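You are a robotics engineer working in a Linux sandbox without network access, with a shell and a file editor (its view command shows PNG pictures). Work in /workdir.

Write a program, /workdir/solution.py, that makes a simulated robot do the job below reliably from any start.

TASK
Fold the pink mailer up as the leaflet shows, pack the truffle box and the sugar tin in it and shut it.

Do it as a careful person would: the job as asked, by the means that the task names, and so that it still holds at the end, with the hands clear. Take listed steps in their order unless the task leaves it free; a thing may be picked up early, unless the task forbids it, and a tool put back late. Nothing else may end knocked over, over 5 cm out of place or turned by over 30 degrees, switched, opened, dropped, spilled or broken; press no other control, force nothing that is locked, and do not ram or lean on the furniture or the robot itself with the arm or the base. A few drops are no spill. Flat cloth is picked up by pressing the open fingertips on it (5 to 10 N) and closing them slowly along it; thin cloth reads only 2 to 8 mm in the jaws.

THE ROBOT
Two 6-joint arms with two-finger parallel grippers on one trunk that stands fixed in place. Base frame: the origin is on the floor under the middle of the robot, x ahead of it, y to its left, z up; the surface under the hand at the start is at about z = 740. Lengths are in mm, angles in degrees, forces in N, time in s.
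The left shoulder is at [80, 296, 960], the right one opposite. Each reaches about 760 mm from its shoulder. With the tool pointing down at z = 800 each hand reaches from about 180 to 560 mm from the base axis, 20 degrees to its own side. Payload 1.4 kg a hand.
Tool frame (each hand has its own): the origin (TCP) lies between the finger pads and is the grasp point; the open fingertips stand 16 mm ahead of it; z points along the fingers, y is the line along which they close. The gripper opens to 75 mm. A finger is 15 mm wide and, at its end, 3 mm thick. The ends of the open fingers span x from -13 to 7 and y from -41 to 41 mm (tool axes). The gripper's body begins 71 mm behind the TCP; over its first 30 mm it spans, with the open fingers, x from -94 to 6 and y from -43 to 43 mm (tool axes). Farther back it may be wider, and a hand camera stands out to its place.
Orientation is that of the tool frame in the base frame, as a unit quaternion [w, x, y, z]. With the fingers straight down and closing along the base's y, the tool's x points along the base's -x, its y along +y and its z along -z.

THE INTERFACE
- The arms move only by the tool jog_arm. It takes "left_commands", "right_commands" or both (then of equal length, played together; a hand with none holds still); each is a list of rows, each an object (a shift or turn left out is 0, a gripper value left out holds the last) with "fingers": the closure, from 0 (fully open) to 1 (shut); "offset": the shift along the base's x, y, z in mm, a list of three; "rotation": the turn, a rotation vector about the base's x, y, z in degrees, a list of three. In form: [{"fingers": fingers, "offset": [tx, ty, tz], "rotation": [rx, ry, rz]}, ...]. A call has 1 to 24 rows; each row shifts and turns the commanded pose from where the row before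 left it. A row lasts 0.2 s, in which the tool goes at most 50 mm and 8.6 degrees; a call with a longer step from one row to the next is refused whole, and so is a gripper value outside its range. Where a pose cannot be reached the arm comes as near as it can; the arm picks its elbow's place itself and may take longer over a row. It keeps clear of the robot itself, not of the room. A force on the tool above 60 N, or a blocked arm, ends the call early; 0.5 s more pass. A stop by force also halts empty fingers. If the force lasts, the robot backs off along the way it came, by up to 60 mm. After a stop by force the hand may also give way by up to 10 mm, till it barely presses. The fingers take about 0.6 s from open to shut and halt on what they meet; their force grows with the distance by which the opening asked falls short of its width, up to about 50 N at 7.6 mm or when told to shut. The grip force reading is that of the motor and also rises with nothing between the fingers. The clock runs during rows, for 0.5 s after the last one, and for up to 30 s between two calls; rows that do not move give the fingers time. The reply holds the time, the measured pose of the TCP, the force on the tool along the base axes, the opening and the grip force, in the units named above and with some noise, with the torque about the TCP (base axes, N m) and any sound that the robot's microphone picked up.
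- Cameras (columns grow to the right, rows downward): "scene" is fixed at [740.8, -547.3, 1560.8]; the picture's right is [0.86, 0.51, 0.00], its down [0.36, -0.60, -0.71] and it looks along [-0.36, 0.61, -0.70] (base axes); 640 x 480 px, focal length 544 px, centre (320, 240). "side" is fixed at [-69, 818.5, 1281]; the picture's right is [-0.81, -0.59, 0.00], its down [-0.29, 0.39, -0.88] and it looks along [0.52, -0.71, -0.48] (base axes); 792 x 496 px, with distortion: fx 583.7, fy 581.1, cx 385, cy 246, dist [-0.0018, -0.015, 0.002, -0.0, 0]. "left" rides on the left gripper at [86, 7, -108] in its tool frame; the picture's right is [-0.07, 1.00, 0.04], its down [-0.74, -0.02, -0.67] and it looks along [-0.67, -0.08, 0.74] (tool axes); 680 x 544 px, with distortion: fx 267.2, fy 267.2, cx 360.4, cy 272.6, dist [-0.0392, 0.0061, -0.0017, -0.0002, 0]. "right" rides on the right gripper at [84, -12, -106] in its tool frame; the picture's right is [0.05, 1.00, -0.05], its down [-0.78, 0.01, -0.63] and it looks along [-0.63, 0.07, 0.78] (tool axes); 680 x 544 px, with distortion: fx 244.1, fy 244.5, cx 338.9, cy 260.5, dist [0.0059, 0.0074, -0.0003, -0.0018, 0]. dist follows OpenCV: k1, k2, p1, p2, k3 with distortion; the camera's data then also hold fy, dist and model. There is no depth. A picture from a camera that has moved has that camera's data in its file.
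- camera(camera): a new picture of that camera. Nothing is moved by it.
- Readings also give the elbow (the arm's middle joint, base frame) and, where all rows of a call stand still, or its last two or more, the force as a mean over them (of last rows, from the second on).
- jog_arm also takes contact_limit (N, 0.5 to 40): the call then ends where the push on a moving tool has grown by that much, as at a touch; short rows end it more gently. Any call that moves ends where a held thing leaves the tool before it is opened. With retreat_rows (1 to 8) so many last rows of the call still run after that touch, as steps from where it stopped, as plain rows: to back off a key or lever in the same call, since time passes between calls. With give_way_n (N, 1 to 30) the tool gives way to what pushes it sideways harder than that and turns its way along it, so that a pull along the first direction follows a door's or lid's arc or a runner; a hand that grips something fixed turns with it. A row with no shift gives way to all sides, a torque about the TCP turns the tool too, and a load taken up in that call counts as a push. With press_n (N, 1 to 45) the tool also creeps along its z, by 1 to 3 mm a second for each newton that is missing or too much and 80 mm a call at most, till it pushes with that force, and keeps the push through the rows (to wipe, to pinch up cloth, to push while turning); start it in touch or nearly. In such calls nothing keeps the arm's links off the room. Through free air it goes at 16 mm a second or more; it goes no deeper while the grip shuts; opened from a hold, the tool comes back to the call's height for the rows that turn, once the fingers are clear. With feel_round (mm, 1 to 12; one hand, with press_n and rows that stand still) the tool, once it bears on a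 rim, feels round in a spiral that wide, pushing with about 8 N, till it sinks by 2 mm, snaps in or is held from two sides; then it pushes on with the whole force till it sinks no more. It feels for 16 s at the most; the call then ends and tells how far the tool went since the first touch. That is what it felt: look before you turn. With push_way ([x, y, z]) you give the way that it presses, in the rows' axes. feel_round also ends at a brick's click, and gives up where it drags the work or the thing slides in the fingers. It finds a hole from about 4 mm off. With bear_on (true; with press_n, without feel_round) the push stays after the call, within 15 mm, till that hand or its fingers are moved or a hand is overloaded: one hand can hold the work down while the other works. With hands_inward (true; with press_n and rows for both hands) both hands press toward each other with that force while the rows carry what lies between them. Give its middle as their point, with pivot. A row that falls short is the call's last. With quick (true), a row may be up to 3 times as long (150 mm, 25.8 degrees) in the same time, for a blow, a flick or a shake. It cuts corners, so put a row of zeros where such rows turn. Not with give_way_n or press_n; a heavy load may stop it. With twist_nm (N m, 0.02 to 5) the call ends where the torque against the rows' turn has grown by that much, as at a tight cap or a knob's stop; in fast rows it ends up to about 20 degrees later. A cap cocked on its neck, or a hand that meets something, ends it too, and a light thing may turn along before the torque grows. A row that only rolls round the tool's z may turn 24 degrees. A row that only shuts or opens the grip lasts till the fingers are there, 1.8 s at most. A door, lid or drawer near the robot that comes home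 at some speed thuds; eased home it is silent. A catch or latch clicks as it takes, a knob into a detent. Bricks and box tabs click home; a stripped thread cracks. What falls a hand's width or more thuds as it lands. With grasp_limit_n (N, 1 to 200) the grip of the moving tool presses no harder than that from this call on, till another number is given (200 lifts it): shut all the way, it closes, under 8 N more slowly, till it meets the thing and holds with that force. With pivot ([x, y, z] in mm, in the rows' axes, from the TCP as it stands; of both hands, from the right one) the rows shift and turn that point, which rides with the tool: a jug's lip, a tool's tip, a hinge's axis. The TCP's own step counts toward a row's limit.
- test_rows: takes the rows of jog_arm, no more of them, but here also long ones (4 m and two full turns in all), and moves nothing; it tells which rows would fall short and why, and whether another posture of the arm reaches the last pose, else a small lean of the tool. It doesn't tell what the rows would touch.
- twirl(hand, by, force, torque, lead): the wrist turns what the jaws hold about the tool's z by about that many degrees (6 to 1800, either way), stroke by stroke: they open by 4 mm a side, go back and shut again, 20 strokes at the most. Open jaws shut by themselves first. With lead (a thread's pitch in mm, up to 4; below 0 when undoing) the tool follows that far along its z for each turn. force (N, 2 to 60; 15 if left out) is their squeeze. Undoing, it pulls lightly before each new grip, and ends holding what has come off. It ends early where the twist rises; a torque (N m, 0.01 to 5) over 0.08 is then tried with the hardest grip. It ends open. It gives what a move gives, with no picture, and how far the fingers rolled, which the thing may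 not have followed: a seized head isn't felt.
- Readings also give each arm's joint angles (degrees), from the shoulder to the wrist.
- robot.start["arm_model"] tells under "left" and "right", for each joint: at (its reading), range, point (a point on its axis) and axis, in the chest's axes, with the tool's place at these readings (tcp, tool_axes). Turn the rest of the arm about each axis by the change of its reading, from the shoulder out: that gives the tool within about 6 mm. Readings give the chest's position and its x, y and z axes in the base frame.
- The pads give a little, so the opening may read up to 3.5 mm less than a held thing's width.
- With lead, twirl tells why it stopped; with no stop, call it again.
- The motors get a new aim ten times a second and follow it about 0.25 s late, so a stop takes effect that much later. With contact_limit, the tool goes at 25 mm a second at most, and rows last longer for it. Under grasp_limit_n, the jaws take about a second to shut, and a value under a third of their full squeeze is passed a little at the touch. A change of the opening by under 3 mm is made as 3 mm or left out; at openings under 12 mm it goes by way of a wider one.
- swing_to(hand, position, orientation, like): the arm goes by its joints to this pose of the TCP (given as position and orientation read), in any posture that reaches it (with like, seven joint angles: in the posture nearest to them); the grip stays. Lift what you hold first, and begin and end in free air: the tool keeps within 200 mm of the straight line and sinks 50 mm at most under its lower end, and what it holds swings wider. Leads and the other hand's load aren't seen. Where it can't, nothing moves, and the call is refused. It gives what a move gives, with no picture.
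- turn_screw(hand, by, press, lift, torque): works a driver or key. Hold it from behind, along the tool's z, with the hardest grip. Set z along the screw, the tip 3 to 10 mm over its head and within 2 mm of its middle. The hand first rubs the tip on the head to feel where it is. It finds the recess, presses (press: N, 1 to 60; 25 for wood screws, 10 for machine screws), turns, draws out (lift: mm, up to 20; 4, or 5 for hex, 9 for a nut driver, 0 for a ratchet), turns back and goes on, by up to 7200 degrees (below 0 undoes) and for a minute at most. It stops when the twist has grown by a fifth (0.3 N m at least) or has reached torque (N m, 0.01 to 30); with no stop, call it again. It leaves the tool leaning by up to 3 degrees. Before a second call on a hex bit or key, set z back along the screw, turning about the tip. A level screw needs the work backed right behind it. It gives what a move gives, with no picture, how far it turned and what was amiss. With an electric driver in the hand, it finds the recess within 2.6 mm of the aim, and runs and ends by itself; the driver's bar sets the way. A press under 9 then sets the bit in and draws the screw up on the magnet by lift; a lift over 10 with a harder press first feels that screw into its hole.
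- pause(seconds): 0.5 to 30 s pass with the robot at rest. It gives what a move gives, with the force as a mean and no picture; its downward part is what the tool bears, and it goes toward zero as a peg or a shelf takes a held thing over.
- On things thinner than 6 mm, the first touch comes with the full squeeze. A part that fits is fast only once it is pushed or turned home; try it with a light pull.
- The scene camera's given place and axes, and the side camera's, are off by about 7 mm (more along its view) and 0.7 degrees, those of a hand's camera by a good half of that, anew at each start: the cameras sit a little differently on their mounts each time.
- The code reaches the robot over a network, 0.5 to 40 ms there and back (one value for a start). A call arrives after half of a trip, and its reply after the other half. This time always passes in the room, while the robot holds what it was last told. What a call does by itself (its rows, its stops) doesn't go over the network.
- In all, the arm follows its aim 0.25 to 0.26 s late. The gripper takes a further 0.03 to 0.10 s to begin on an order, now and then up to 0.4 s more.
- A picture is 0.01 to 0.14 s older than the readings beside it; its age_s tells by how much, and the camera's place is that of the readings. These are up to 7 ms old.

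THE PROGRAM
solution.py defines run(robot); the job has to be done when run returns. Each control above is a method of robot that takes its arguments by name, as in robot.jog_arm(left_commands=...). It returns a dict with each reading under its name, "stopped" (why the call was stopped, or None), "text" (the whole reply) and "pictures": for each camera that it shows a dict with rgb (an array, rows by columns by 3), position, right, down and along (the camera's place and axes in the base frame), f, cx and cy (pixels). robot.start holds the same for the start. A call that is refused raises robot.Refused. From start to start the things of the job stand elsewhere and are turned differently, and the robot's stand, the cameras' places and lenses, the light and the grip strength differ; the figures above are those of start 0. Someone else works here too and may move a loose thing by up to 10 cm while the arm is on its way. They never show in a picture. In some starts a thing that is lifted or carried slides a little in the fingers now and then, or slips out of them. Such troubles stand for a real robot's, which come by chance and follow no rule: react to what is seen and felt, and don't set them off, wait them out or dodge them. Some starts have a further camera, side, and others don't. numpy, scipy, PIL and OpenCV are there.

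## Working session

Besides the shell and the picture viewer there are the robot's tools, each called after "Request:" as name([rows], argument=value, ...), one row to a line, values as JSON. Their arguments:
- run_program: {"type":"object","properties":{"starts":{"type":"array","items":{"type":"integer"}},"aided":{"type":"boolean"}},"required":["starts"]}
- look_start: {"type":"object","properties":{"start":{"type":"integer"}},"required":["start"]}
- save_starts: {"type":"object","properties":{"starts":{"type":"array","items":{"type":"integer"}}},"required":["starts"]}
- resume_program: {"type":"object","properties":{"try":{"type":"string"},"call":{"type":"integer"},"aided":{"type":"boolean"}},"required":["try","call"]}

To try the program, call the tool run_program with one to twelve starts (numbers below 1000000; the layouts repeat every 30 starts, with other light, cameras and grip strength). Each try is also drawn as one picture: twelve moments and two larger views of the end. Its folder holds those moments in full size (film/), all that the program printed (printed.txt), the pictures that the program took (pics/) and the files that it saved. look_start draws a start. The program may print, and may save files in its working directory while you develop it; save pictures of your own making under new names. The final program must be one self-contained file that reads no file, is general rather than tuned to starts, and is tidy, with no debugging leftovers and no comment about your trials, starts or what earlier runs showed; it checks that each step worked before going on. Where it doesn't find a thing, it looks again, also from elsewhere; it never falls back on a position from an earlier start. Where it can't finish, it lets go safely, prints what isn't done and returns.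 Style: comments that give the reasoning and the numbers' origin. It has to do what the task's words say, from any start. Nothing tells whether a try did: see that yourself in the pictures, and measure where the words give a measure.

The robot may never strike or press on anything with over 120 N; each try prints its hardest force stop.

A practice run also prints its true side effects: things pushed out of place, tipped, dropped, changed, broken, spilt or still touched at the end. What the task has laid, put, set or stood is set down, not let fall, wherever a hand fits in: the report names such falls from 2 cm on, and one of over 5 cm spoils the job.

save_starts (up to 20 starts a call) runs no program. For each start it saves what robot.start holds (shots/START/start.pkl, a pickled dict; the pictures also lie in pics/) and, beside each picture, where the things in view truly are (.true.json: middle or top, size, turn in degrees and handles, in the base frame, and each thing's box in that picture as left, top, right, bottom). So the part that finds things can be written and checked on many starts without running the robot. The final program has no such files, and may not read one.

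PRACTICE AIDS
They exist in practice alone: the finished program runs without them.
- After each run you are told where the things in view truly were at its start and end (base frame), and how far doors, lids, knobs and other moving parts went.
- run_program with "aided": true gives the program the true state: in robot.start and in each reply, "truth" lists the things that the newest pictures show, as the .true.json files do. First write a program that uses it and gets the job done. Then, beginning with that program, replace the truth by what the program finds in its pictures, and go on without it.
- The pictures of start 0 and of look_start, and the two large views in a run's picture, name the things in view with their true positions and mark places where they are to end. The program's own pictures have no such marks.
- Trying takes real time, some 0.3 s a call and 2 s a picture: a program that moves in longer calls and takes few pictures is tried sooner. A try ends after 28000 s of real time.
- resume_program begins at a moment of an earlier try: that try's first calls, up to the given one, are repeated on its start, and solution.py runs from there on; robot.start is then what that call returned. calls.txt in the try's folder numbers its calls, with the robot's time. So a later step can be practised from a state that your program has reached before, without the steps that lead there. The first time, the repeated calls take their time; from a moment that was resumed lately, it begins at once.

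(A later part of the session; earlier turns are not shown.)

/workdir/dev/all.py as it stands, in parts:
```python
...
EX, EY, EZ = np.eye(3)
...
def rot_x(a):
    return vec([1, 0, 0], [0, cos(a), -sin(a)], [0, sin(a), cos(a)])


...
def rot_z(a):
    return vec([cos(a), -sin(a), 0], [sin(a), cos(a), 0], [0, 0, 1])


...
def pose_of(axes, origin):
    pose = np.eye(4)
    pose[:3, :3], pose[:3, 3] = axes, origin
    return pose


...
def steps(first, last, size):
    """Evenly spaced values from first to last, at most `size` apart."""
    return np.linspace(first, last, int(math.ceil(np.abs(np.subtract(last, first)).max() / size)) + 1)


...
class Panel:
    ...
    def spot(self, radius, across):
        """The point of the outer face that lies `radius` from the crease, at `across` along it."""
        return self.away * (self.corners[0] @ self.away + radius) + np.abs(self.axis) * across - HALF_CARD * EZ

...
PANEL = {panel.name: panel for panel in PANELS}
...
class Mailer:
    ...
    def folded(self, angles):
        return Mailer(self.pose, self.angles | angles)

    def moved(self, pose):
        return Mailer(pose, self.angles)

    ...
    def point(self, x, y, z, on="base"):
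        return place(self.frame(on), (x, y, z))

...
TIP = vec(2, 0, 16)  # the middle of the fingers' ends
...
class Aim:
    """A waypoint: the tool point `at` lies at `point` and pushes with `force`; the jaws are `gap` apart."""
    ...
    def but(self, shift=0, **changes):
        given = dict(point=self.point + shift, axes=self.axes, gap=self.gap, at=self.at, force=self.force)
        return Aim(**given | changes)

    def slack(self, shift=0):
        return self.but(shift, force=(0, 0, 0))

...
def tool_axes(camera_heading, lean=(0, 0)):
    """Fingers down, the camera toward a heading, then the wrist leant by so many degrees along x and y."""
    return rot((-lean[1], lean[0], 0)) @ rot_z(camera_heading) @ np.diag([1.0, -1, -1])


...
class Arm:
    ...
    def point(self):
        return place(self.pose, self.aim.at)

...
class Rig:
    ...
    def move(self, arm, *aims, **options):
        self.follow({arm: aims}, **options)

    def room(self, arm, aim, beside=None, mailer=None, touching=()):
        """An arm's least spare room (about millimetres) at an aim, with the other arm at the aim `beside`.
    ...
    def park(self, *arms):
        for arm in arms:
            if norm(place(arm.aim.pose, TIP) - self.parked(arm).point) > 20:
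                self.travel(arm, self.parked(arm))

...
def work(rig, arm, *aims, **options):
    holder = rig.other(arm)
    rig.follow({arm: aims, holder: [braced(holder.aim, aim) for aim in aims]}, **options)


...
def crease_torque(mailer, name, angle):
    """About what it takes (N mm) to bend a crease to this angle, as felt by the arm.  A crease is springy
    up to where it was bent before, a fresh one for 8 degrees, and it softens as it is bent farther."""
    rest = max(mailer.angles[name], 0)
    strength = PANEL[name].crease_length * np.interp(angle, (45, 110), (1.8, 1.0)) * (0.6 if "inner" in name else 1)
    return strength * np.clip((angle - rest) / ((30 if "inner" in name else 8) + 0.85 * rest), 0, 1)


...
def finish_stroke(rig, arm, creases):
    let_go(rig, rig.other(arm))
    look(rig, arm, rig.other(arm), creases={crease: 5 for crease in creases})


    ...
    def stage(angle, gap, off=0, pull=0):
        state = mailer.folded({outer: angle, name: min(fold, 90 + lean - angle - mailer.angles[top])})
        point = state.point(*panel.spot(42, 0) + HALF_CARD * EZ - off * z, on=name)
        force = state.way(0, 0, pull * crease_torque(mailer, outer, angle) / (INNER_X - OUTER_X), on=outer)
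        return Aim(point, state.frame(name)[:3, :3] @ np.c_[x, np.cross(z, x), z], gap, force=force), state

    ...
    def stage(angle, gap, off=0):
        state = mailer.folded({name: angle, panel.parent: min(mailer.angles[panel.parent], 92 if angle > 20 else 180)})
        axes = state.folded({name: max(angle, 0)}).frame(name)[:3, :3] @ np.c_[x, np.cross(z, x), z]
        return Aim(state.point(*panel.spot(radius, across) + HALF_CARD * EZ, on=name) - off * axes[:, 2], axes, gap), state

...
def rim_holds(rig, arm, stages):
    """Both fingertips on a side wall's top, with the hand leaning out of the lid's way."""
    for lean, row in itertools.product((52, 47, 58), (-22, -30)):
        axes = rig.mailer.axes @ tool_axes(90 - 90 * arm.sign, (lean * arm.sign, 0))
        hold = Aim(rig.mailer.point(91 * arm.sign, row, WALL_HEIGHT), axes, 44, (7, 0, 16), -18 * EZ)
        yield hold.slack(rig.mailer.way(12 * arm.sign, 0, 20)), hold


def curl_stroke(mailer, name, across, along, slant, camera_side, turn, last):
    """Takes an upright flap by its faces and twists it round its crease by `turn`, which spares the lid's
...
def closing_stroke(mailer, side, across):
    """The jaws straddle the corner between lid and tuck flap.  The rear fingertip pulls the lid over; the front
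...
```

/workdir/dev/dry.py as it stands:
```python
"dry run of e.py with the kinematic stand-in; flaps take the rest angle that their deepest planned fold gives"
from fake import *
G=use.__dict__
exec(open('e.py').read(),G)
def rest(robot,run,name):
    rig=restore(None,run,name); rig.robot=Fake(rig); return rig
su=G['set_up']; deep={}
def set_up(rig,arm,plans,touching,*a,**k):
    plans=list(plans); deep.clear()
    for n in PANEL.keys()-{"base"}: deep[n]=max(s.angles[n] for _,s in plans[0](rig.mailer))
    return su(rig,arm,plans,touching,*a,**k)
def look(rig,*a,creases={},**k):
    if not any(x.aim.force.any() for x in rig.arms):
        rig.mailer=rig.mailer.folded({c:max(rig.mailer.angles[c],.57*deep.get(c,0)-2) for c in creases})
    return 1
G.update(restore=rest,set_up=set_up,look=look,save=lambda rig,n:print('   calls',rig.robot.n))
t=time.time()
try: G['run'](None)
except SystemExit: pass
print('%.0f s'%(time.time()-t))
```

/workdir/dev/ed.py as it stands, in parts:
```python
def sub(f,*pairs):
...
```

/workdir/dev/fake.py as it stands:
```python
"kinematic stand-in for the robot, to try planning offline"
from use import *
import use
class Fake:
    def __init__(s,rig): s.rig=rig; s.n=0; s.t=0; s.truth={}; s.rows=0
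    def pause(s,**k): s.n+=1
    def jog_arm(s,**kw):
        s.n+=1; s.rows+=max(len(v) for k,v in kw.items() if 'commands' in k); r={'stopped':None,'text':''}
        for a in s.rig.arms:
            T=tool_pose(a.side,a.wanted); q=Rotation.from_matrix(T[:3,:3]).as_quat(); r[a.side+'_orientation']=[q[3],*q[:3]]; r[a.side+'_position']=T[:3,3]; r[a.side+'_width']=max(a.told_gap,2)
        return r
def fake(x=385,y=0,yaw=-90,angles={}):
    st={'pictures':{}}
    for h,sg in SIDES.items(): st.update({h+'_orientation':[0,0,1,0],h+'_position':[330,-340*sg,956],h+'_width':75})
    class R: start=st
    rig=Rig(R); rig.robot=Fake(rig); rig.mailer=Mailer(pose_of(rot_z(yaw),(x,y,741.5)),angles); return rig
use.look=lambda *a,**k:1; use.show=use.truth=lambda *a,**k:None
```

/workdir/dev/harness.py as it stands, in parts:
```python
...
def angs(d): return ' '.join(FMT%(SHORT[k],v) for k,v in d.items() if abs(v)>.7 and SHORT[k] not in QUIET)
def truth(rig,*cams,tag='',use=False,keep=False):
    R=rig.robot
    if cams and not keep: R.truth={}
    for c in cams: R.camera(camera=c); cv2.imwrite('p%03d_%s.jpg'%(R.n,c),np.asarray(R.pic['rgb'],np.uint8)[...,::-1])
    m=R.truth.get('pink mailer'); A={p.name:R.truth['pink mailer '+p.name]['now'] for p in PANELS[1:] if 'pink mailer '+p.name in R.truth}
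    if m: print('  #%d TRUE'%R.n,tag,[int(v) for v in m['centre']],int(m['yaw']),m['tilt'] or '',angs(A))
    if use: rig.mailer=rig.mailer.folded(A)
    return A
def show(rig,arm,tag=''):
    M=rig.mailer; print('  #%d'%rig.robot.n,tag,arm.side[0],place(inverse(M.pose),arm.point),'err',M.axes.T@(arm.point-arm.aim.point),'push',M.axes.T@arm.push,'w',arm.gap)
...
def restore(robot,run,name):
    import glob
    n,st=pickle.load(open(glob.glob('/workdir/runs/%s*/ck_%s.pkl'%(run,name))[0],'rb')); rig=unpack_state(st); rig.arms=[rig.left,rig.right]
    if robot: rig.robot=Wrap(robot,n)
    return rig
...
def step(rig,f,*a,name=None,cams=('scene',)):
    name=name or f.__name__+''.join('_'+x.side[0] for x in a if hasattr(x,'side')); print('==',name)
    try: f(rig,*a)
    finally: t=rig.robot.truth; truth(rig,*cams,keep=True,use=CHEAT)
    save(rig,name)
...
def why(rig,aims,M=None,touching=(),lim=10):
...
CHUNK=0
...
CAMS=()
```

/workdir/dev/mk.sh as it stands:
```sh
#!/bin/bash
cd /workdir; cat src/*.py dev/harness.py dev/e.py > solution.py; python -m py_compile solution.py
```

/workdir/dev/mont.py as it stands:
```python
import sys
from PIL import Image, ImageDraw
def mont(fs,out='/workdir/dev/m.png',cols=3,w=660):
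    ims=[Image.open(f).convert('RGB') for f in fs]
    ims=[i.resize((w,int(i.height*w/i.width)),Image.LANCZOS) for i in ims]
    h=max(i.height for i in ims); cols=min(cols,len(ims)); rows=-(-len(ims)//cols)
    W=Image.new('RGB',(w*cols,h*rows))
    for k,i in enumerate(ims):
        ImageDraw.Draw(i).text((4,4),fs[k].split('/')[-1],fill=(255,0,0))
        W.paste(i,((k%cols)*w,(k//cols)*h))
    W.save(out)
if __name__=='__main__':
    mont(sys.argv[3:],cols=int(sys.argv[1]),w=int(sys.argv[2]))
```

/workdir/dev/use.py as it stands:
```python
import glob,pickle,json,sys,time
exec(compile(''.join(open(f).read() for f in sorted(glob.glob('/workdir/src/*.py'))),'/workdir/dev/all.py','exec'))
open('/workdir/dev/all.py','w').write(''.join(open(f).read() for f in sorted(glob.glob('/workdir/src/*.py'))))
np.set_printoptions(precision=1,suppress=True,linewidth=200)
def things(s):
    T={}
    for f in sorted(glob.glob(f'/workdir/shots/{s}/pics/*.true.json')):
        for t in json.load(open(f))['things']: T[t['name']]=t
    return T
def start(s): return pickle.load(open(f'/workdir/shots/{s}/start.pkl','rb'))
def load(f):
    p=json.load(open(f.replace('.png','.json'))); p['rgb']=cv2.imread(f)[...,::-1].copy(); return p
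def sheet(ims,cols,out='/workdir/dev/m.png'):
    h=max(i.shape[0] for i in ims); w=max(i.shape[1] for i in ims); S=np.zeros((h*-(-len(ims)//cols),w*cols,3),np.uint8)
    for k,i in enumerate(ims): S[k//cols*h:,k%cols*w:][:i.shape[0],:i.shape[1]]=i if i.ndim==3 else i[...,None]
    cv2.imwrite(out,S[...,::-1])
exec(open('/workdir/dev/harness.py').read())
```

```bash
cd /workdir; sed -n 266,298p src/i_flaps.py; cat src/g_survey.py
```

```text
        behind = OUTER_X + HALF_CARD + np.interp(fold, (80, 100, 130), (25, 0, 2))
        gap = min(OPEN, (behind - sign * place(inverse(mailer.pose), point)[0]) / cos(lean)) if fold > 75 else OPEN
        push = np.interp(angles[1] - first[1], (0, 12), (0, 125)) / (radius + 5) * np.interp(fold, (110, 140), (1, 0))
        force = state.way(*push * (EZ + 0.4 * panel.away), on=panel.name) - 2 * late * EZ
        axes = mailer.axes @ rot_y(sign * lean) @ tool_axes(-90, (0, -slant - (40 - slant) * late))
        return Aim(point, axes, gap, (6, sign * gap / 2, 16), force), state

    corners = [first, vec(90, first[1] + 6, first[2] + 12), vec(90, 16, 66), vec(90, 16, 130), vec(90, 55, 125)]
    return [stage(first, (70, 18)), stage(first, (0, 18)), stage(first),
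            *(stage(angles) for leg in zip(corners, corners[1:]) for angles in steps(*leg, 8)[1:])]


def roll_side(rig, arm):
    plans = (partial(roll_stroke, side=arm.side, across=across, slant=slant) for across in (20, 14) for slant in (42, 45))
    aims = set_up(rig, arm, plans, side_panels(arm.side), wall_holds)
    work(rig, arm, *aims, aims[-1].but(gap=0, at=aims[-1].at * vec(1, 0, 1) + arm.sign * ROLLED_WALL / 2 * EY), speed=16, rest=2)
    show(rig, arm); truth(rig, arm.side)
    rig.mailer = rig.mailer.folded(side_angles(arm.side, 90, 90, 90))


def palm_press(rig, arm, force, cant):
    """The palm presses on the rolled wall.  Shut jaws would take the load off it, so they are ajar and canted:
    a push that acts farther in makes the inner fingertip, 60 mm lower, hold the inner wall with the force
    `cant`.  Some forward push keeps the commanded hand away from the robot's body."""
    grip = wall_grip(rig.mailer, arm.side, 14, lean=-4)
    point = rig.mailer.point((87 - 60 * cant / force) * arm.sign, -38, WALL_HEIGHT)
    options = (Aim(point, grip.axes, grip.gap, place(inverse(grip.pose), point),
                   force * rig.mailer.way(-0.3 * share * arm.sign, share, -1)) for share in steps(0.1, 0.3, 0.02))
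    return choose(options, lambda aim: [arm.shape_at(aim)[2]], enough=2)


def latch_side(rig, arm):
    """The roll leaves the wall's top steep and the tabs short of their slots.  It takes some 40 N on the top
# ------------------------------------------------------------------------------------------------
# Looking round.
# ------------------------------------------------------------------------------------------------

CAMERA_PLACE = vec(86, 0, -108)
CLEAR_SIGHT = unit((-0.45, 0, 0.89))  # the middle of what the hand does not hide from its camera


def sighting(target, axes, distance, gap=OPEN):
    """The aim from which the hand's camera sees a point from this far."""
    return Aim(target - distance * axes @ CLEAR_SIGHT + axes @ (TIP - CAMERA_PLACE), axes, gap)


def calibration_aims(rig, arm, count=9):
    """Postures that show the blank and differ as much as they can, in a short round."""
    target = rig.mailer.point(0, 50, 0)
    homeward = heading(arm_root(arm.side) - target)
    choices = [sighting(target, tool_axes(homeward + turn, lean), distance) for turn in range(-100, 101, 25)
               for lean in itertools.product((-35, -15, 5, 25), (-35, -12, 12, 35)) for distance in (290, 370)]
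    choices = [aim for aim in choices if aim.point[2] > rig.table + 120 and 260 < aim.point[0] < 540
               and rig.room(arm, aim, rig.other(arm).aim) > 20]
    joints = vec(arm.joints, *(arm.joints_for(aim)[0] for aim in choices))
    apart, picked = cdist(*[joints * vec(3, 2, 1.5, 1, 1.2, 0.6)] * 2), [0]
    for _ in range(min(count, len(choices))):
        picked.append(int(apart[picked].min(0).argmax()))
    tour = [picked.pop(0)]
    while picked:
        tour.append(picked.pop(int(np.abs(joints[picked] - joints[tour[-1]]).max(1).argmin())))
    return [choices[i - 1] for i in tour[1:]]


def adopt_calibration(rig, views, touches=()):
    calibrations, blank, miss = calibrate(views, touches, rig.mailer.pose)
    for view in (*views, *touches):
        view.pose = blank @ inverse(rig.mailer.pose) @ view.pose
    rig.mailer = Mailer(blank)
    for arm in rig.arms:
        arm.calibration = calibrations[arm.side]
        arm.correction = arm.calibration.root
        arm.aim_here()
    return miss


def touch_blank(rig, arm):
    """A view with the fingertips resting on the blank, which tells how far they are from the camera."""
    points = sorted((rig.mailer.point(x, y, HALF_CARD) for x in (-50, 0, 50) for y in (-30, 30)),
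                    key=lambda point: norm(point - arm_root(arm.side)))
    hold = choose((aim for point in points for aim in presses(rig, arm, point, 3, 0)), lambda aim: [rig.room(arm, aim)])
    rig.travel(arm, hold.slack(40 * EZ))
    rig.move(arm, hold.slack(), hold.but(force=-3 * EZ), speed=10)
    view = rig.view(arm)
    view.doubt = view.doubt * 2
    share = fit_mailer([view], rig.mailer, 0.01)[1]
    rig.move(arm, hold.slack(), hold.slack(60 * EZ))
    rig.park(arm)
    return [view] if share > 0.65 else []


def survey(rig):
    """Finds the blank and calibrates both arms on it.  Gives the hands' views."""
    views = [View(picture) for picture in rig.robot.start["pictures"].values()]
    rig.mailer = Mailer(search_blank(views, 741.5)[0])
    views = []
    rig.park(*rig.arms)
    for arm in rig.arms:
        for aim in calibration_aims(rig, arm):
            rig.travel(arm, aim)
            view = rig.view(arm)
            yaw = round(heading(rig.mailer.axes[:, 0]))
            seen = search_blank([view], rig.mailer.middle[2], range(yaw - 9, yaw + 10, 3))[0]
            view.pose, view.doubt = rig.mailer.pose @ inverse(seen) @ view.pose, vec(8, 8, 8, 2, 2, 2)
            if [fit_mailer([view], rig.mailer, 0.01) for _ in range(2)][-1][1] > 0.65:
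                views.append(view)
        rig.park(arm)
    adopt_calibration(rig, views)
    print([a.calibration.values[12:15] for a in rig.arms])
    miss = adopt_calibration(rig, views, [view for arm in rig.arms for view in touch_blank(rig, arm)])
    print([a.calibration.values[12:15] for a in rig.arms])
    print(f"Calibrated on {len(views)} pictures to {miss:.1f} mm.")
    return views


def look(rig, *arms, shift=4, creases=None):
    """Measures the mailer anew from where these hands are, and corrects their own places by the same fit."""
    views = [rig.view(arm) for arm in arms]
    given = [view.pose for view in views]
    mailer, share = fit_mailer(views, rig.mailer, shift, creases)
    rig.mailer = mailer
    for arm, view, pose in zip(arms, views, given):
        arm.correction = view.pose @ inverse(pose) @ arm.calibration.root
    return share
```

```bash
cd /workdir/dev; cat ed.py; cat > p.py <<'E'
from ed import sub
sub('k_','for turn in (78, 70) for slant in (60, 70, 50) for across in (20, 0)), 5)','for turn in (78, 70) for slant in (45, 38) for across in (20, 0)), 5)',
 'stage(rest, 30), stage(rest, 30, 45)]','stage(rest, 30), stage(rest, 30, 32)]')
E
python p.py
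cat > e.py <<'E'
CHEAT=True; VERBOSE=False
QUIET="rfe rbe lfe lbe row rwt riw low lwt liw".split()
def main(robot):
    rig=restore(robot,'081_start21','tray'); L,R=rig.arms; M=rig.mailer
    step(rig,crease_wing,R)
    step(rig,crease_wing,L)
    step(rig,crease_tuck,L,cams=('scene','side'))
E
python dry.py; sh mk.sh
```

```text
def sub(f,*pairs):
    import glob
    f=glob.glob('/workdir/src/%s*'%f)[0] if '/' not in f else f; s=open(f).read()
    for a,b in zip(pairs[::2],pairs[1::2]):
        if isinstance(a,tuple):
            i=s.index(a[0]); j=s.index(a[1],i) if a[1] else len(s); s=s[:i]+b+s[j:]
        else:
            assert s.count(a)==1,(s.count(a),a); s=s.replace(a,b)
    open(f,'w').write(s)
== crease_wing_r
   room 2
   ('0', '2 l lwt f(5,14); 3 l low f(5,14); 6 l liw f(5,14)') [-91. -22.] [ 7.3 -0.  -6.8]
   {'name': 'right lid wing', 'across': 185, 'slant': 56, 'camera_side': 1, 'turn': 88, 'last': 156} [-91. -22.] [ 7.3 -0.  -6.8]
   calls 10
== crease_wing_l
   room 2
   ('0', '2 r rwt f(5,14); 3 r row f(5,14); 3 r rlw f(-62,-48)') [ 91. -22.] [-7.9  0.  -6.2]
   {'name': 'left lid wing', 'across': 185, 'slant': 56, 'camera_side': 1, 'turn': 88, 'last': 156} [ 91. -22.] [-7.9  0.  -6.2]
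   calls 21
== crease_tuck_l
   room -inf
FAIL Trouble('the hands find no room') [('step', 71), ('crease_tuck', 1453), ('curl', 1432), ('set_up', 11), ('set_up', 1040), ('choose', 972)]
4 s
```

```bash
cd /workdir/dev; cat > t.py <<'E'
from fake import *
rig=restore(None,'081_start21','tray'); rig.robot=Fake(rig); L,R=rig.arms
print(angs(rig.mailer.angles))
for M0 in (rig.mailer, rig.mailer.moved(pose_of(rot_z(-90),(418,0,741.5)))):
  rig.mailer=M=M0.folded({'left lid wing':90,'right lid wing':90})
  for arm in (L,R):
    for cs in (-1,1):
      for slant in (45,30):
        st=curl_stroke(M,'tuck flap',20*arm.sign,-arm.sign*EX,slant,cs,78,122)
        r=[int(rig.room(arm,a,None,s,['tuck flap'])) for a,s in st]
        print(arm.side,cs,slant,r)
        k=int(np.argmin(r)); print('    ',why(rig,{arm:st[k][0]},st[k][1],['tuck flap']))
E
python t.py
```

```text
fw=89 bw=89 tf=-1 lfe=90 lbe=90 low=90 lwt=94 liw=86 rfe=90 rbe=90 row=90 rwt=93 riw=86
left -1 45 [47, 32, 32, 32, 32, 32, 32, 32, 32, 32, 23, 9, -2, -11, -17, -27, -27, -27, -26, -25, -24, -51, -53, -55, -53, -51, -24, -23, -22, -17, -41]
     -56 l own [-43  28 162 -94   0  81]
left -1 30 [54, 22, 22, 22, 22, 22, 22, 22, 22, 22, 22, 22, 12, 4, -1, -12, -12, -51, -53, -55, -57, -58, -60, -62, -60, -58, -55, -52, -6, -1, -21]
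     -63 l own [ -31   32  163 -101  -27   82]
left 1 45 [21, 8, 8, 8, 8, 9, 11, 13, 15, 18, 18, 18, 18, 18, 13, -4, -11, -13, -13, -51, -53, -54, -55, -58, -56, -54, -51, -13, -4, 4, 0]
     -58 l own [-21  33 159 -96 -22 -96]; -14 l llw f(-41,-32)
left 1 30 [24, 2, 2, 3, 4, 6, 9, 12, 14, 14, 14, 14, 14, 14, 8, -15, -15, -15, -15, -15, -51, -52, -52, -55, -54, -52, -50, -15, -15, -13, 14]
     -55 l own [-13  38 151 -93 -45 -95]; -16 l llw f(-41,-32)
right -1 45 [19, 31, 31, 32, 32, 32, 32, 32, 32, 32, 32, 32, 32, 26, 19, 9, 9, 9, 9, 10, 12, 14, 14, 14, 14, 13, 12, 12, 14, 19, -1]
     -1 r own [ 44  12 155 -68   9 -79]
right -1 30 [55, 22, 22, 22, 22, 22, 22, 22, 22, 22, 22, 22, 22, 22, 19, 24, 20, 17, 14, 12, 9, 7, 5, 5, 8, 11, 15, 19, 24, 19, 28]
     6 r own [ 35  35 149 -80  30 -79]
right 1 45 [18, 7, 7, 7, 7, 8, 9, 11, 14, 17, 18, 18, 18, 18, 13, -4, -11, -13, -13, -13, -13, -13, -13, -13, -13, -13, -13, -13, -4, 4, 34]
     -14 r rlw f(-41,-32)
right 1 30 [18, -50, -50, 0, 2, 4, 6, 9, 13, 14, 14, 14, 14, 14, 8, -15, -15, -15, -15, -15, -15, -15, -15, -15, -15, -15, -15, -15, -15, -13, 20]
     -50 r own [ 18  36  88  38  61 118]
left -1 45 [22, 32, 32, 32, 32, 32, 32, 32, 32, 32, 32, 32, 32, 32, 28, 17, 17, 17, 18, 18, 16, 13, 11, 6, 9, 12, 17, 21, 22, 28, 5]
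     6 l own [-39  12 157 -73 -10  82]
left -1 30 [53, 22, 22, 22, 22, 22, 22, 22, 22, 22, 22, 22, 22, 22, 19, 22, 19, 16, 13, 10, 7, 5, 3, -50, 1, 4, 8, 12, 17, 19, 21]
     -51 l own [-30  34 149 -89 -34  83]
left 1 45 [24, 13, 13, 13, 13, 14, 15, 17, 18, 18, 18, 18, 18, 18, 13, -4, -11, -13, -13, -13, -13, -13, -13, -13, -13, -13, -13, -13, -4, 4, 28]
     -14 l llw f(-41,-32)
left 1 30 [25, 6, 6, 7, 8, 10, 13, 14, 14, 14, 14, 14, 14, 14, 8, -15, -15, -15, -15, -15, -15, -15, -15, -15, -15, -15, -15, -15, -15, -13, 20]
     -16 l llw f(-41,-32)
right -1 45 [19, 31, 31, 32, 32, 32, 32, 32, 32, 32, 32, 32, 32, 32, 32, 25, 25, 25, 22, 19, 17, 15, 13, 13, 15, 19, 23, 27, 30, 32, 13]
     
right -1 30 [55, 22, 22, 22, 22, 22, 22, 22, 22, 22, 22, 22, 22, 22, 19, 23, 20, 16, 13, 11, 8, 6, 4, 4, 7, 10, 14, 18, 23, 19, 27]
     5 r own [ 28  36 149 -80  31 -79]
right 1 45 [19, 8, 8, 8, 8, 9, 10, 12, 15, 18, 18, 18, 18, 18, 13, -4, -11, -13, -13, -13, -13, -13, -13, -13, -13, -13, -13, -13, -4, 4, 34]
     -14 r rlw f(-41,-32)
right 1 30 [20, 1, 1, 2, 3, 5, 8, 11, 14, 14, 14, 14, 14, 14, 8, -15, -15, -15, -15, -15, -15, -15, -15, -15, -15, -15, -15, -15, -15, -13, 20]
     -16 r rlw f(-41,-32)
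```

```bash
cd /workdir/dev; sed -i 's/step(rig,crease_tuck,L/step(rig,crease_tuck,R/' e.py; python dry.py | tail -4; sh mk.sh
```

```text
   ('0', '2 l lwt f(5,14); 3 l low f(5,14); 3 l llw f(-62,-48)') [-91. -22.] [ 7.9 -0.  -6.2]
   {'name': 'tuck flap', 'across': 20, 'slant': 38, 'camera_side': -1, 'turn': 78, 'last': 122} [-91. -22.] [ 7.9 -0.  -6.2]
   calls 33
5 s
```

Request:
resume_program(try="081_start21", call=312, aided=true)

```text
start 21: the program ran to its end; ended at 707 s after 67 calls; force stops 0; side effects: none; picture: runs/082_start21/film.png
truly, at the start (base frame, mm): pink mailer middle [382.0, 38.0, 747.0], turned -86.0 degrees; truffle box middle [544.0, 301.0, 755.0], turned 23.0 degrees; pink mailer inside top [386.0, 38.0, 748.0], turned -86.0 degrees; sugar tin middle [346.0, -356.0, 754.0], turned 160.0 degrees; pink mailer right front ear middle [300.0, -85.0, 747.0], turned to -0.0 degrees (shut 90.0, open 0.0); pink mailer right wall top middle [394.0, -126.0, 746.0], turned to 0.0 degrees (shut 90.0, open 0.0); pink mailer right outer wall middle [392.0, -89.0, 747.0], turned to -0.0 degrees (shut 90.0, open 0.0); pink mailer right inner wall middle [397.0, -162.0, 746.0], turned to 0.0 degrees (shut 90.0, open 0.0); copper post middle [259.0, 445.0, 776.0], turned 49.0 degrees; copper post middle [250.0, 502.0, 776.0], turned -23.0 degrees; copper post middle [292.0, 380.0, 776.0], turned -50.0 degrees; pink mailer front wall middle [290.0, 30.0, 747.0], turned to 0.0 degrees (shut 90.0, open 0.0); copper post middle [254.0, 605.0, 776.0], turned -49.0 degrees; pink mailer right back ear middle [482.0, -71.0, 747.0], turned to -0.0 degrees (shut 90.0, open 0.0); pink mailer back wall middle [474.0, 45.0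, 747.0], turned to 0.0 degrees (shut 90.0, open 0.0); napkin holder middle [477.0, 493.0, 760.0], turned -79.0 degrees
truly, at the end (base frame, mm): pink mailer middle [390.0, 31.0, 746.0], turned -87.0 degrees; truffle box middle [544.0, 301.0, 755.0], turned 23.0 degrees; pink mailer inside top [394.0, 31.0, 748.0], turned -87.0 degrees; sugar tin middle [346.0, -356.0, 754.0], turned 160.0 degrees; pink mailer left wall top middle [386.0, 121.0, 813.0], turned to 93.4 degrees (shut 90.0, open 0.0); pink mailer tuck flap middle [421.0, 32.0, 941.0], turned to 63.8 degrees (shut 90.0, open 0.0); pink mailer left lid wing middle [420.0, 115.0, 871.0], turned to 87.0 degrees (shut 90.0, open 0.0); pink mailer left front ear middle [354.0, 119.0, 779.0], turned to 89.5 degrees (shut 90.0, open 0.0); pink mailer left outer wall middle [386.0, 124.0, 780.0], turned to 89.6 degrees (shut 90.0, open 0.0); pink mailer left inner wall middle [387.0, 117.0, 780.0], turned to 86.0 degrees (shut 90.0, open 0.0); pink mailer left back ear middle [419.0, 122.0, 779.0], turned to 89.6 degrees (shut 90.0, open 0.0); pink mailer right lid wing middle [428.0, -49.0, 871.0], turned to 92.9 degrees (shut 90.0, open 0.0); pink mailer lid middle [449.0, 33.0, 871.0], turned to 1.6 degrees (shut 90.0, open 0.0); pink mailer front wall middle [331.0, 28.0, 780.0], turned to 89.4 degrees (shut 90.0, open 0.0); pink mailer right wall top middle [394.0, -60.0, 813.0], turned to 93.8 degrees (shut 90.0, open 0.0); pink mailer back wall middle [450.0, 33.0, 780.0], turned to 89.5 degrees (shut 90.0, open 0.0)
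truly, parts that move: pink mailer right front ear turns from 90 (shut) to 0 (open) degrees: -0 at the start, -0 to 89.6 on the way, 89.5 at the end; pink mailer right wall top turns from 90 (shut) to 0 (open) degrees: 0 at the start, 0 to 94.9 on the way, 93.8 at the end; pink mailer right outer wall turns from 90 (shut) to 0 (open) degrees: -0 at the start, -0 to 89.9 on the way, 89.6 at the end; pink mailer right inner wall turns from 90 (shut) to 0 (open) degrees: 0 at the start, 0 to 86 on the way, 85.6 at the end; pink mailer front wall turns from 90 (shut) to 0 (open) degrees: 0 at the start, 0 to 89.4 on the way, 89.4 at the end; pink mailer right back ear turns from 90 (shut) to 0 (open) degrees: -0 at the start, -0 to 89.6 on the way, 89.5 at the end; pink mailer back wall turns from 90 (shut) to 0 (open) degrees: 0 at the start, 0 to 89.5 on the way, 89.5 at the end; pink mailer left inner wall turns from 90 (shut) to 0 (open) degrees: 127.3 at the start, 85.6 to 127.3 on the way, 86 at the end
r
   room 2
   ('0', '2 l lwt f(5,14); 3 l low f(5,14); 6 l liw f(5,14)') [-91. -22.] [ 7.3 -0.  -6.8]
   {'name': 'right lid wing', 'across': 185, 'slant': 56, 'camera_side': 1, 'turn': 88, 'last': 156} [-91. -22.] [ 7.3 -0.  -6.8]
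  #319  r [123.   59.6 122.2] err [-1.  -1.6 -3.8] push [ 0.7 -0.   0.6] w 2.2
  #319  l [-90.2 -18.2  68.6] err [0.8 3.8 0.1] push [ -0.4  -0.3 -17.4] w 44.3
  #321 TRUE  [387, 35, 747] -85  fw=89 bw=89
  #322  r [ 85.6  17.2 123.6] err [ 2.2 -2.4 -3.4] push [ 0.4 -1.3  1.1] w 2.0
  #324 TRUE  [386, 35, 747] -85  fw=89 l=-1 tf=-1 rlw=87
  #326  r [ 38.9  44.9 129.7] err [-1.7  3.3  3.3] push [-0.2 -0.   0.5] w 24.1
  #328 TRUE  [386, 35, 751] -85 3 fw=89 bw=88 l=-5 tf=-1 rlw=158
  #333 TRUE  [386, 35, 746] -85  fw=89 l=-2 tf=-1 rlw=93
CK crease_wing_r call 333 t 629
== crease_wing_l
   room 2
   ('0', '2 r rwt f(5,14); 3 r row f(5,14); 6 r riw f(5,14)') [ 91. -22.] [-7.9  0.  -6.2]
   {'name': 'left lid wing', 'across': 185, 'slant': 56, 'camera_side': 1, 'turn': 88, 'last': 156} [ 91. -22.] [-7.9  0.  -6.2]
  #341  l [-123.9   63.   125. ] err [ 0.1  0.4 -1. ] push [-0.2 -0.1  0.2] w 2.2
  #341  r [ 89.3 -21.   70.6] err [-1.7  1.   2.1] push [  0.2   0.1 -18. ] w 44.0
  #343 TRUE  [386, 35, 747] -85  fw=89 l=-2 rlw=93
  #344  l [-83.1  19.3 128.2] err [ 0.4 -1.5  0.5] push [ 0.2  1.5 -1.2] w 2.0
  #346 TRUE  [386, 35, 746] -85  fw=89 l=-1 llw=88 rlw=93
  #348  l [-41.5  45.6 130.1] err [-0.9  2.9  3.3] push [0.7 0.7 0.4] w 24.1
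  #350 TRUE  [390, 31, 748] -87 1 fw=89 bw=88 l=-5 tf=-1 llw=148 rlw=93
  #355 TRUE  [390, 31, 747] -87  fw=89 llw=87 rlw=93
CK crease_wing_l call 355 t 664
== crease_tuck_r
   room 2
   ('0', '2 l lwt f(5,14); 3 l low f(5,14); 4 l llw f(-62,-48)') [-91. -22.] [ 7.9 -0.  -6.2]
   {'name': 'tuck flap', 'across': 0, 'slant': 45, 'camera_side': -1, 'turn': 78, 'last': 122} [-91. -22.] [ 7.9 -0.  -6.2]
  #364  r [ -0.4  65.1 221.4] err [-0.4  0.2 -2.3] push [ 0.6 -0.3  0.5] w 2.2
  #364  l [-90.4 -19.   68.7] err [0.6 3.  0.2] push [ -0.2  -0.1 -17.7] w 44.2
  #366 TRUE  [390, 31, 747] -88  fw=89 bw=89 l=-1 llw=87 rlw=93
  #367  r [  2.6  19.8 191. ] err [ 2.6 -2.3 -0.6] push [-1.6  3.1 -0.5] w 2.0
  #369 TRUE  [390, 31, 747] -87  fw=89 bw=89 tf=76 llw=87 rlw=93
  #371  r [  2.4  24.2 173.6] err [ 2.4  1.7 13.9] push [-1.6  4.1 -4.7] w 24.1
  #373 TRUE  [390, 31, 746] -87  fw=89 bw=89 tf=110 llw=87 rlw=93
  #379 TRUE  [390, 31, 746] -87  fw=89 bw=90 l=2 tf=64 llw=87 rlw=93
CK crease_tuck_r call 379 t 707
```

```bash
cd /workdir/runs/082_start21; ls *.jpg; python ../../dev/mont.py 3 520 p327*.jpg p328*.jpg p349*.jpg p373*.jpg p378*.jpg p379*.jpg
```

```text
p320_left.jpg
p321_right.jpg
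p323_left.jpg
p324_right.jpg
p327_left.jpg
p328_right.jpg
p333_scene.jpg
p342_left.jpg
p343_right.jpg
p345_left.jpg
p346_right.jpg
p349_left.jpg
p350_right.jpg
p355_scene.jpg
p365_left.jpg
p366_right.jpg
p368_left.jpg
p369_right.jpg
p372_left.jpg
p373_right.jpg
p378_scene.jpg
p379_side.jpg
```

View /workdir/dev/m.png

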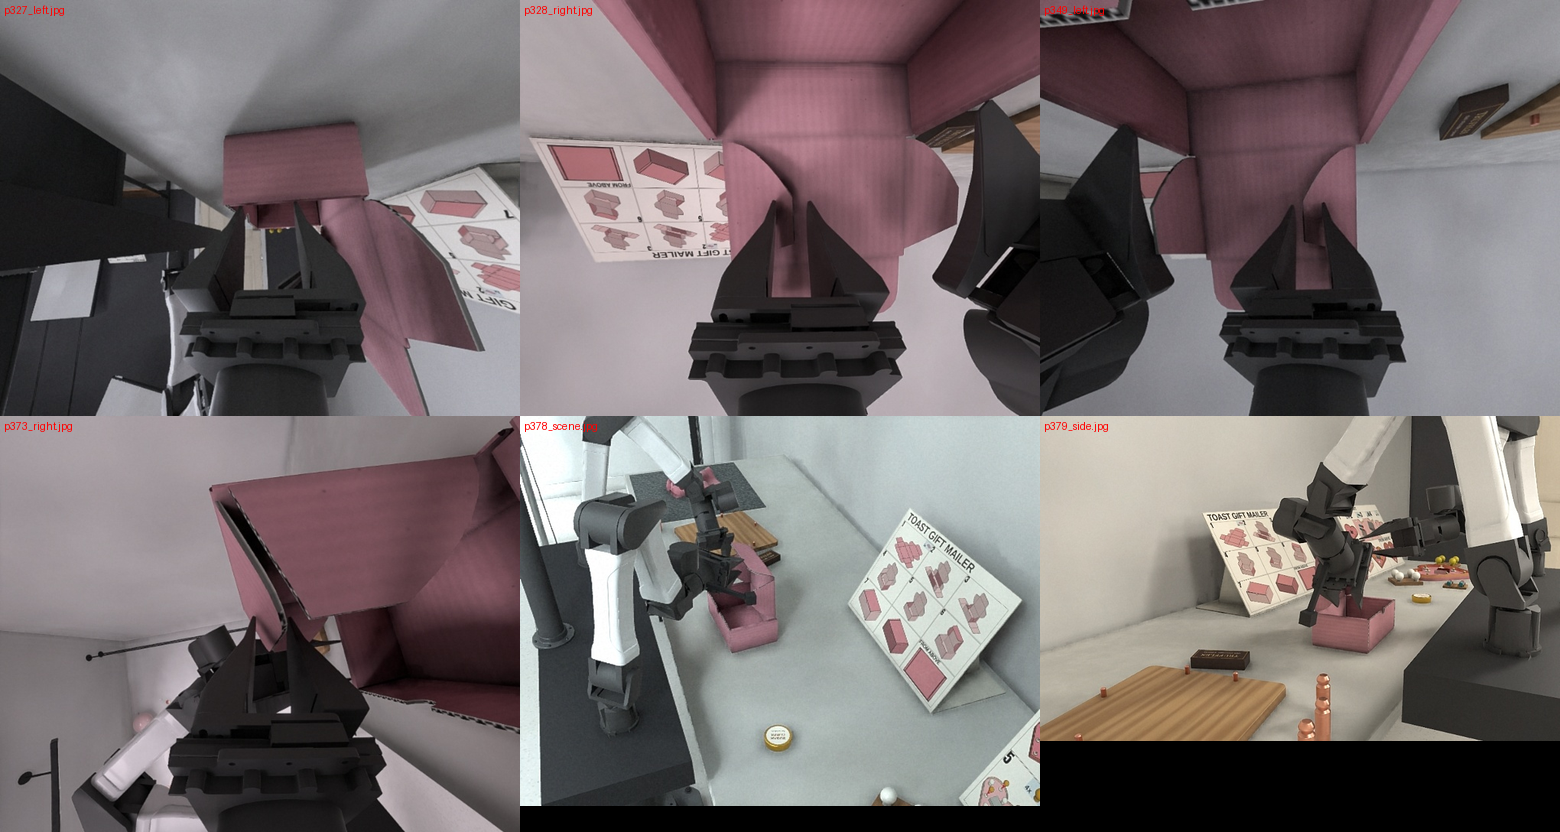

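```bash
cd /workdir/dev
cat > p.py <<'E'
from ed import sub
sub('k_',('def closing_stroke',None),'''def closing_stroke(mailer, across, camera_heading, lean):
    """The jaws straddle the corner between lid and tuck flap.  The front fingertip keeps the flap against the
    wings, since under 105 degrees its end would land on the front wall, and draws the lid down by it.
    Once the flap is 20 mm inside, the rear fingertip takes over on the lid."""
    hand, lid = tool_axes(camera_heading, (lean, 0)), PANEL["lid"]

    def stage(angle, tuck, on, radius, slant, gap, force):
        state, axes = mailer.folded({"lid": angle, "tuck flap": tuck}), mailer.axes @ rot_x(slant) @ hand
        finger = TIP + (1 if on == "lid" else -1) * hand[1, 1] * gap / 2 * EY
        return Aim(state.point(*PANEL[on].spot(radius, across), on=on), axes, gap, finger, state.way(*force, on=on)), state

    first, loose = mailer.angles["lid"], mailer.angles["tuck flap"]
    folding = [stage(first, tuck, "tuck flap", 30, 0, 38, (0, 0, 8 * (tuck - loose) / (110 - loose)))
               for tuck in steps(loose, 110, 10)]
    # The 8 N on the flap hold the lid back with a lever of 9 mm; a drag along the flap has one of 108 mm.
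    drawing = [stage(angle, 110, "tuck flap", 30, (angle - first) / 2, 38, (0, (crease_torque(mailer, "lid", angle) + 72) / 108, 8))
               for angle in steps(first, 71, 5)]
    pressing = [stage(angle, tuck, "lid", lid.length - 31, slant, gap, (0, 0, force)) for angle, tuck, slant, gap, force in
                ((71, 110, 35, 38, 3), (73, 104, 28, 60, 3), (81, 98, 20, 60, 3), (90, 90, 15, 60, 4), (91, 90, 15, 60, 12))]
    return [(folding[0][0].but(30 * EZ), mailer), *folding, *drawing, *pressing,
            *((pressing[-1][0].slack(lift * EZ), pressing[-1][1]) for lift in (0, 50))]


def close_lid(rig, arm):
    plans = (partial(closing_stroke, across=across * arm.sign, camera_heading=90 - way * arm.sign, lean=lean * arm.sign)
             for lean in (15, 25, 5) for across in (20, 40) for way in (90, -90))
    aims = set_up(rig, arm, plans, ["lid", "tuck flap"], rim_holds)
    work(rig, arm, *aims[:-2], speed=10)
    rig.robot.pause(seconds=6)
    show(rig, arm); truth(rig, arm.side)
    work(rig, arm, *aims[-2:], speed=10)
    finish_stroke(rig, arm, ["lid"])
''')
E
python p.py
cat > e.py <<'E'
CHEAT=True; VERBOSE=False; CHUNK=4; CAMS=('left',)
QUIET="rfe rbe lfe lbe row rwt riw low lwt liw".split()
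def main(robot):
    rig=restore(robot,'082_start21','crease_tuck_r'); L,R=rig.arms; M=rig.mailer
    step(rig,close_lid,R,cams=('scene','side'))
    rig.park(L,R); rig.robot.pause(seconds=10); truth(rig,'scene','side','left','right')
E
cat > t.py <<'E'
from fake import *
rig=restore(None,'082_start21','crease_tuck_r'); rig.robot=Fake(rig); L,R=rig.arms
for M in (rig.mailer, rig.mailer.moved(pose_of(rot_z(-90),(418,0,741.5)))):
  rig.mailer=M; hold=next(rim_holds(rig,L,None))[1]
  for arm in (R,):
    for way in (90,-90):
      for lean in (15,25):
        st=closing_stroke(M,20*arm.sign,90-way*arm.sign,lean*arm.sign)
        r=[int(rig.room(arm,a,hold,s,['tuck flap','lid'])) for a,s in st]
        print(arm.side,way,lean,r)
        k=int(np.argmin(r)); print('    ',why(rig,{arm:st[k][0],L:hold},st[k][1],['tuck flap','lid']))
E
python t.py; python dry.py | tail -4; sh mk.sh
```

```text
right 90 15 [-61, -58, -55, -50, 4, 7, 9, 9, 25, 41, 53, 50, 43, 36, 32, 29, 28, 30, 26, 22, 19, 18, 17, 19, 21, 26, 26, 26, 29]
     -61 r own [ 38  60  13  99  15 -51]; 2 l lwt f(5,14); 3 l low f(5,14)
right 90 25 [4, 21, 25, 28, 30, 32, 33, 33, 45, 45, 45, 45, 42, 39, 37, 39, 41, 41, 40, 39, 34, 18, 16, 22, 35, 39, 40, 40, 47]
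     2 l lwt f(5,14); 3 l low f(5,14); 4 l llw f(-62,-48)
right -90 15 [-51, -51, -51, -51, -51, -52, -52, -52, -52, -53, -54, -55, -56, -56, -57, -58, -58, -59, -59, -60, -60, -60, -58, -60, -61, -61, -61, -61, -61]
     -61 r own [ 42  19 130  12   2 129]; 2 l lwt f(5,14); 3 l low f(5,14)
right -90 25 [0, 0, 0, 0, -50, -50, -50, -50, -50, -51, -51, -52, -53, -53, -54, -54, -55, -55, -55, -55, -55, -55, -53, -55, -57, -58, -58, -58, -57]
     -58 r own [ 36  23 133   5  14 126]; 2 l lwt f(5,14); 3 l low f(5,14)
right 90 15 [-61, -58, -55, -51, 4, 8, 9, 9, 25, 42, 53, 50, 43, 36, 32, 29, 28, 30, 26, 22, 19, 18, 17, 19, 21, 26, 26, 26, 29]
     -62 r own [ 32  60  13 100  15 -53]; 2 l lwt f(5,14); 3 l low f(5,14)
right 90 25 [1, 20, 23, 26, 29, 31, 32, 32, 45, 45, 45, 45, 42, 39, 37, 39, 41, 41, 40, 39, 34, 18, 16, 22, 35, 39, 39, 40, 47]
     2 l lwt f(5,14); 2 r own [ 29  51  30  87  24 -55]; 3 l low f(5,14)
right -90 15 [1, 1, 1, 1, 0, 0, -50, -50, -50, -51, -51, -52, -53, -54, -54, -55, -56, -56, -56, -57, -57, -57, -55, -57, -58, -58, -58, -58, -58]
     -58 r own [ 35  19 131  12   3 126]; 2 l lwt f(5,14); 3 l low f(5,14)
right -90 25 [5, 5, 5, 5, 5, 4, 3, 4, 3, 2, 1, 0, -50, -51, -51, -51, -52, -52, -52, -52, -52, -52, -50, -52, -54, -54, -55, -54, -54]
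     -55 r own [ 29  26 135  12  11 123]; 2 l lwt f(5,14); 3 l low f(5,14)
   {'across': 20, 'camera_heading': 0, 'lean': 25} [-91. -30.] [ 8.5 -0.  -5.3]
   travel r -9 ends 0 5 at 3/61 -5 r tf f(5,14)
FAIL Trouble('no free way for the right arm') [('step', 71), ('close_lid', 1484), ('set_up', 11), ('set_up', 1046), ('bring', 831), ('travel', 818)]
2 s
```

```bash
cd /workdir/dev; cat > p.py <<'E'
from ed import sub
sub('k_','first, rest = min(mailer.angles[name], turn), max(0.58 * last, turn)','first, rest = min(mailer.angles[name], turn), 0.58 * last',
 'stage(rest, 30, 32)]','stage(rest, 30, 48)]','last=122','last=114','last=156','last=160',
 'def closing_stroke(mailer, across, camera_heading, lean):','def closing_stroke(mailer, sign, across, lean):',
 'tool_axes(camera_heading, (lean, 0))','tool_axes(90 - 90 * sign, (lean * sign, 0))',
 'spot(radius, across), on=on)','spot(radius, across * sign), on=on)',
 ('    plans = (partial(closing_stroke','    aims = set_up(rig, arm, plans, ["lid"'),'    plans = (partial(closing_stroke, sign=arm.sign, across=across, lean=lean) for lean in (30, 38) for across in (20, 40))\n')
E
python p.py
cat > e.py <<'E'
CHEAT=True; VERBOSE=False; CHUNK=4; CAMS=('left',)
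QUIET="rfe rbe lfe lbe row rwt riw low lwt liw".split()
def main(robot):
    rig=restore(robot,'082_start21','crease_tuck_r'); L,R=rig.arms; M=rig.mailer
    rig.move(R,R.aim.but(-25*R.aim.axes[:,2]+8*EZ))
    step(rig,close_lid,R,cams=('scene','side'))
    rig.park(L,R); rig.robot.pause(seconds=10); truth(rig,'scene','side','left','right')
E
python dry.py | tail -4; sh mk.sh
```

```text
   ('13', '0 l llw f(-1,14); 1 l lwt f(5,14); 3 l low f(5,14)') [-91. -30.] [ 8.5 -0.  -5.3]
   {'sign': 1, 'across': 20, 'lean': 30} [-91. -30.] [ 8.5 -0.  -5.3]
   calls 15
1 s
```

Request:
resume_program(try="082_start21", call=379, aided=true)

```text
start 21: the program ran to its end; ended at 768 s after 45 calls; force stops 0; side effects: none; picture: runs/083_start21/film.png
truly, at the start (base frame, mm): pink mailer middle [382.0, 38.0, 747.0], turned -86.0 degrees; truffle box middle [544.0, 301.0, 755.0], turned 23.0 degrees; pink mailer inside top [386.0, 38.0, 748.0], turned -86.0 degrees; sugar tin middle [346.0, -356.0, 754.0], turned 160.0 degrees; pink mailer right front ear middle [300.0, -85.0, 747.0], turned to -0.0 degrees (shut 90.0, open 0.0); pink mailer right wall top middle [394.0, -126.0, 746.0], turned to 0.0 degrees (shut 90.0, open 0.0); pink mailer right outer wall middle [392.0, -89.0, 747.0], turned to -0.0 degrees (shut 90.0, open 0.0); pink mailer right inner wall middle [397.0, -162.0, 746.0], turned to 0.0 degrees (shut 90.0, open 0.0); copper post middle [259.0, 445.0, 776.0], turned 49.0 degrees; copper post middle [250.0, 502.0, 776.0], turned -23.0 degrees; copper post middle [292.0, 380.0, 776.0], turned -50.0 degrees; pink mailer front wall middle [290.0, 30.0, 747.0], turned to 0.0 degrees (shut 90.0, open 0.0); copper post middle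 [254.0, 605.0, 776.0], turned -49.0 degrees; pink mailer right back ear middle [482.0, -71.0, 747.0], turned to -0.0 degrees (shut 90.0, open 0.0); pink mailer back wall middle [474.0, 45.0, 747.0], turned to 0.0 degrees (shut 90.0, open 0.0); napkin holder middle [477.0, 493.0, 760.0], turned -79.0 degrees
truly, at the end (base frame, mm): pink mailer middle [378.0, 26.0, 746.0], turned -89.0 degrees; truffle box middle [544.0, 301.0, 755.0], turned 23.0 degrees; sugar tin middle [346.0, -356.0, 754.0], turned 160.0 degrees; copper post middle [292.0, 380.0, 776.0], turned -50.0 degrees; copper post middle [259.0, 445.0, 776.0], turned 49.0 degrees; pink mailer left wall top middle [376.0, 116.0, 813.0], turned to 93.3 degrees (shut 90.0, open 0.0); copper post middle [250.0, 502.0, 776.0], turned -23.0 degrees; pink mailer left lid wing middle [371.0, 109.0, 816.0], turned to 88.6 degrees (shut 90.0, open 0.0); pink mailer left outer wall middle [376.0, 120.0, 780.0], turned to 89.6 degrees (shut 90.0, open 0.0); napkin holder middle [477.0, 493.0, 760.0], turned -79.0 degrees; pink mailer right wall top middle [380.0, -64.0, 813.0], turned to 93.7 degrees (shut 90.0, open 0.0); pink mailer right lid wing middle [375.0, -55.0, 816.0], turned to 92.9 degrees (shut 90.0, open 0.0); white globe middle [478.0, -564.0, 770.0], turned -56.0 degrees; battery middle [316.0, -606.0, 760.0], turned -86.0 degrees; white globe middle [429.0, -597.0, 770.0], turned -56.0 degrees; pink mailer right outer wall middle [380.0, -67.0, 780.0], turned to 89.6 degrees (shut 90.0, open 0.0)
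truly, parts that move: pink mailer right front ear turns from 90 (shut) to 0 (open) degrees: -0 at the start, -0 to 89.5 on the way, 89.5 at the end; pink mailer right wall top turns from 90 (shut) to 0 (open) degrees: 0 at the start, 0 to 94.9 on the way, 93.7 at the end; pink mailer right outer wall turns from 90 (shut) to 0 (open) degrees: -0 at the start, -0 to 89.6 on the way, 89.6 at the end; pink mailer right inner wall turns from 90 (shut) to 0 (open) degrees: 0 at the start, 0 to 86 on the way, 85.6 at the end; pink mailer front wall turns from 90 (shut) to 0 (open) degrees: 0 at the start, 0 to 89.5 on the way, 88.9 at the end; pink mailer right back ear turns from 90 (shut) to 0 (open) degrees: -0 at the start, -0 to 89.6 on the way, 89.5 at the end; pink mailer back wall turns from 90 (shut) to 0 (open) degrees: 0 at the start, 0 to 91.1 on the way, 90.9 at the end; pink mailer left lid wing turns from 90 (shut) to 0 (open) degrees: 0.2 at the start, 0.2 to 153.2 on the way, 88.6 at the end
== close_lid_r
   room 0
   ('13', '0 l llw f(-1,14); 1 l lwt f(5,14); 3 l low f(5,14)') [-91. -30.] [ 8.5 -0.  -5.3]
   {'sign': 1, 'across': 20, 'lean': 30} [-91. -30.] [ 8.5 -0.  -5.3]
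  #387  r [ 20.1  24.7 183.3] err [ 0.1 -3.1 -3.4] push [ 0.3 -0.1 -2.3] w 37.8
  #389 TRUE  [390, 30, 746] -88  fw=89 bw=90 l=3 tf=87 llw=87 rlw=93
  #390  r [ 24.5  33.1 154.5] err [  4.5   4.2 -17.9] push [ 0.9  1.1 -2.8] w 37.9
  #392 TRUE  [390, 30, 746] -88  fw=89 bw=89 l=-4 tf=137 llw=87 rlw=93
  #393  r [ 27.3   4.3 138.3] err [  7.3   9.3 -17.4] push [ 1.3 -0.2 -2. ] w 38.0
  #395 TRUE  [390, 30, 747] -88  fw=89 bw=90 l=11 tf=136 llw=87 rlw=93
  #396  r [ 27.2  -8.3 126.5] err [ 7.2 22.9 -2.1] push [ 0.9  0.1 -2. ] w 38.0
  #398 TRUE  [390, 30, 747] -88  fw=90 l=19 tf=139 llw=87 rlw=93
  #399  r [ 27.2  -9.9 114.3] err [ 7.2 36.7 20.2] push [-0.4  0.5 -2.4] w 38.2
  #401 TRUE  [391, 29, 746] -89  bw=91 l=26 tf=146 llw=87 rlw=93
  #402  r [ 23.7 -17.5  94.9] err [3.7 2.2 1.1] push [-0.3 -1.4 -2.8] w 60.2
  #404 TRUE  [381, 30, 747] -89 1 fw=89 l=65 tf=106 rlw=93
  #405  r [ 21.1 -12.6  81.2] err [ 1.1 11.4 13.2] push [ -2.1   1.4 -16.3] w 59.9
  #407 TRUE  [381, 30, 746] -89  fw=86 l=77 tf=100 llw=89 rlw=93
  #408  r [ 21.1 -12.6  81.2] err [ 1.1 11.4 13.2] push [ -2.1   1.4 -16.3] w 59.9
  #409 TRUE  [381, 30, 746] -89  fw=86 l=77 tf=100 llw=89 rlw=93
  #415 TRUE  [378, 26, 746] -89  fw=89 bw=91 l=63 tf=104 llw=89 rlw=93
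CK close_lid_r call 415 t 744
  #424 TRUE  [378, 26, 746] -89  llw=89 rlw=93
```

```bash
cd /workdir/runs/083_start21; python ../../dev/mont.py 3 520 p391*.jpg p392*.jpg p403*.jpg p406*.jpg p407*.jpg p422*.jpg
```

```text
(no output)
```

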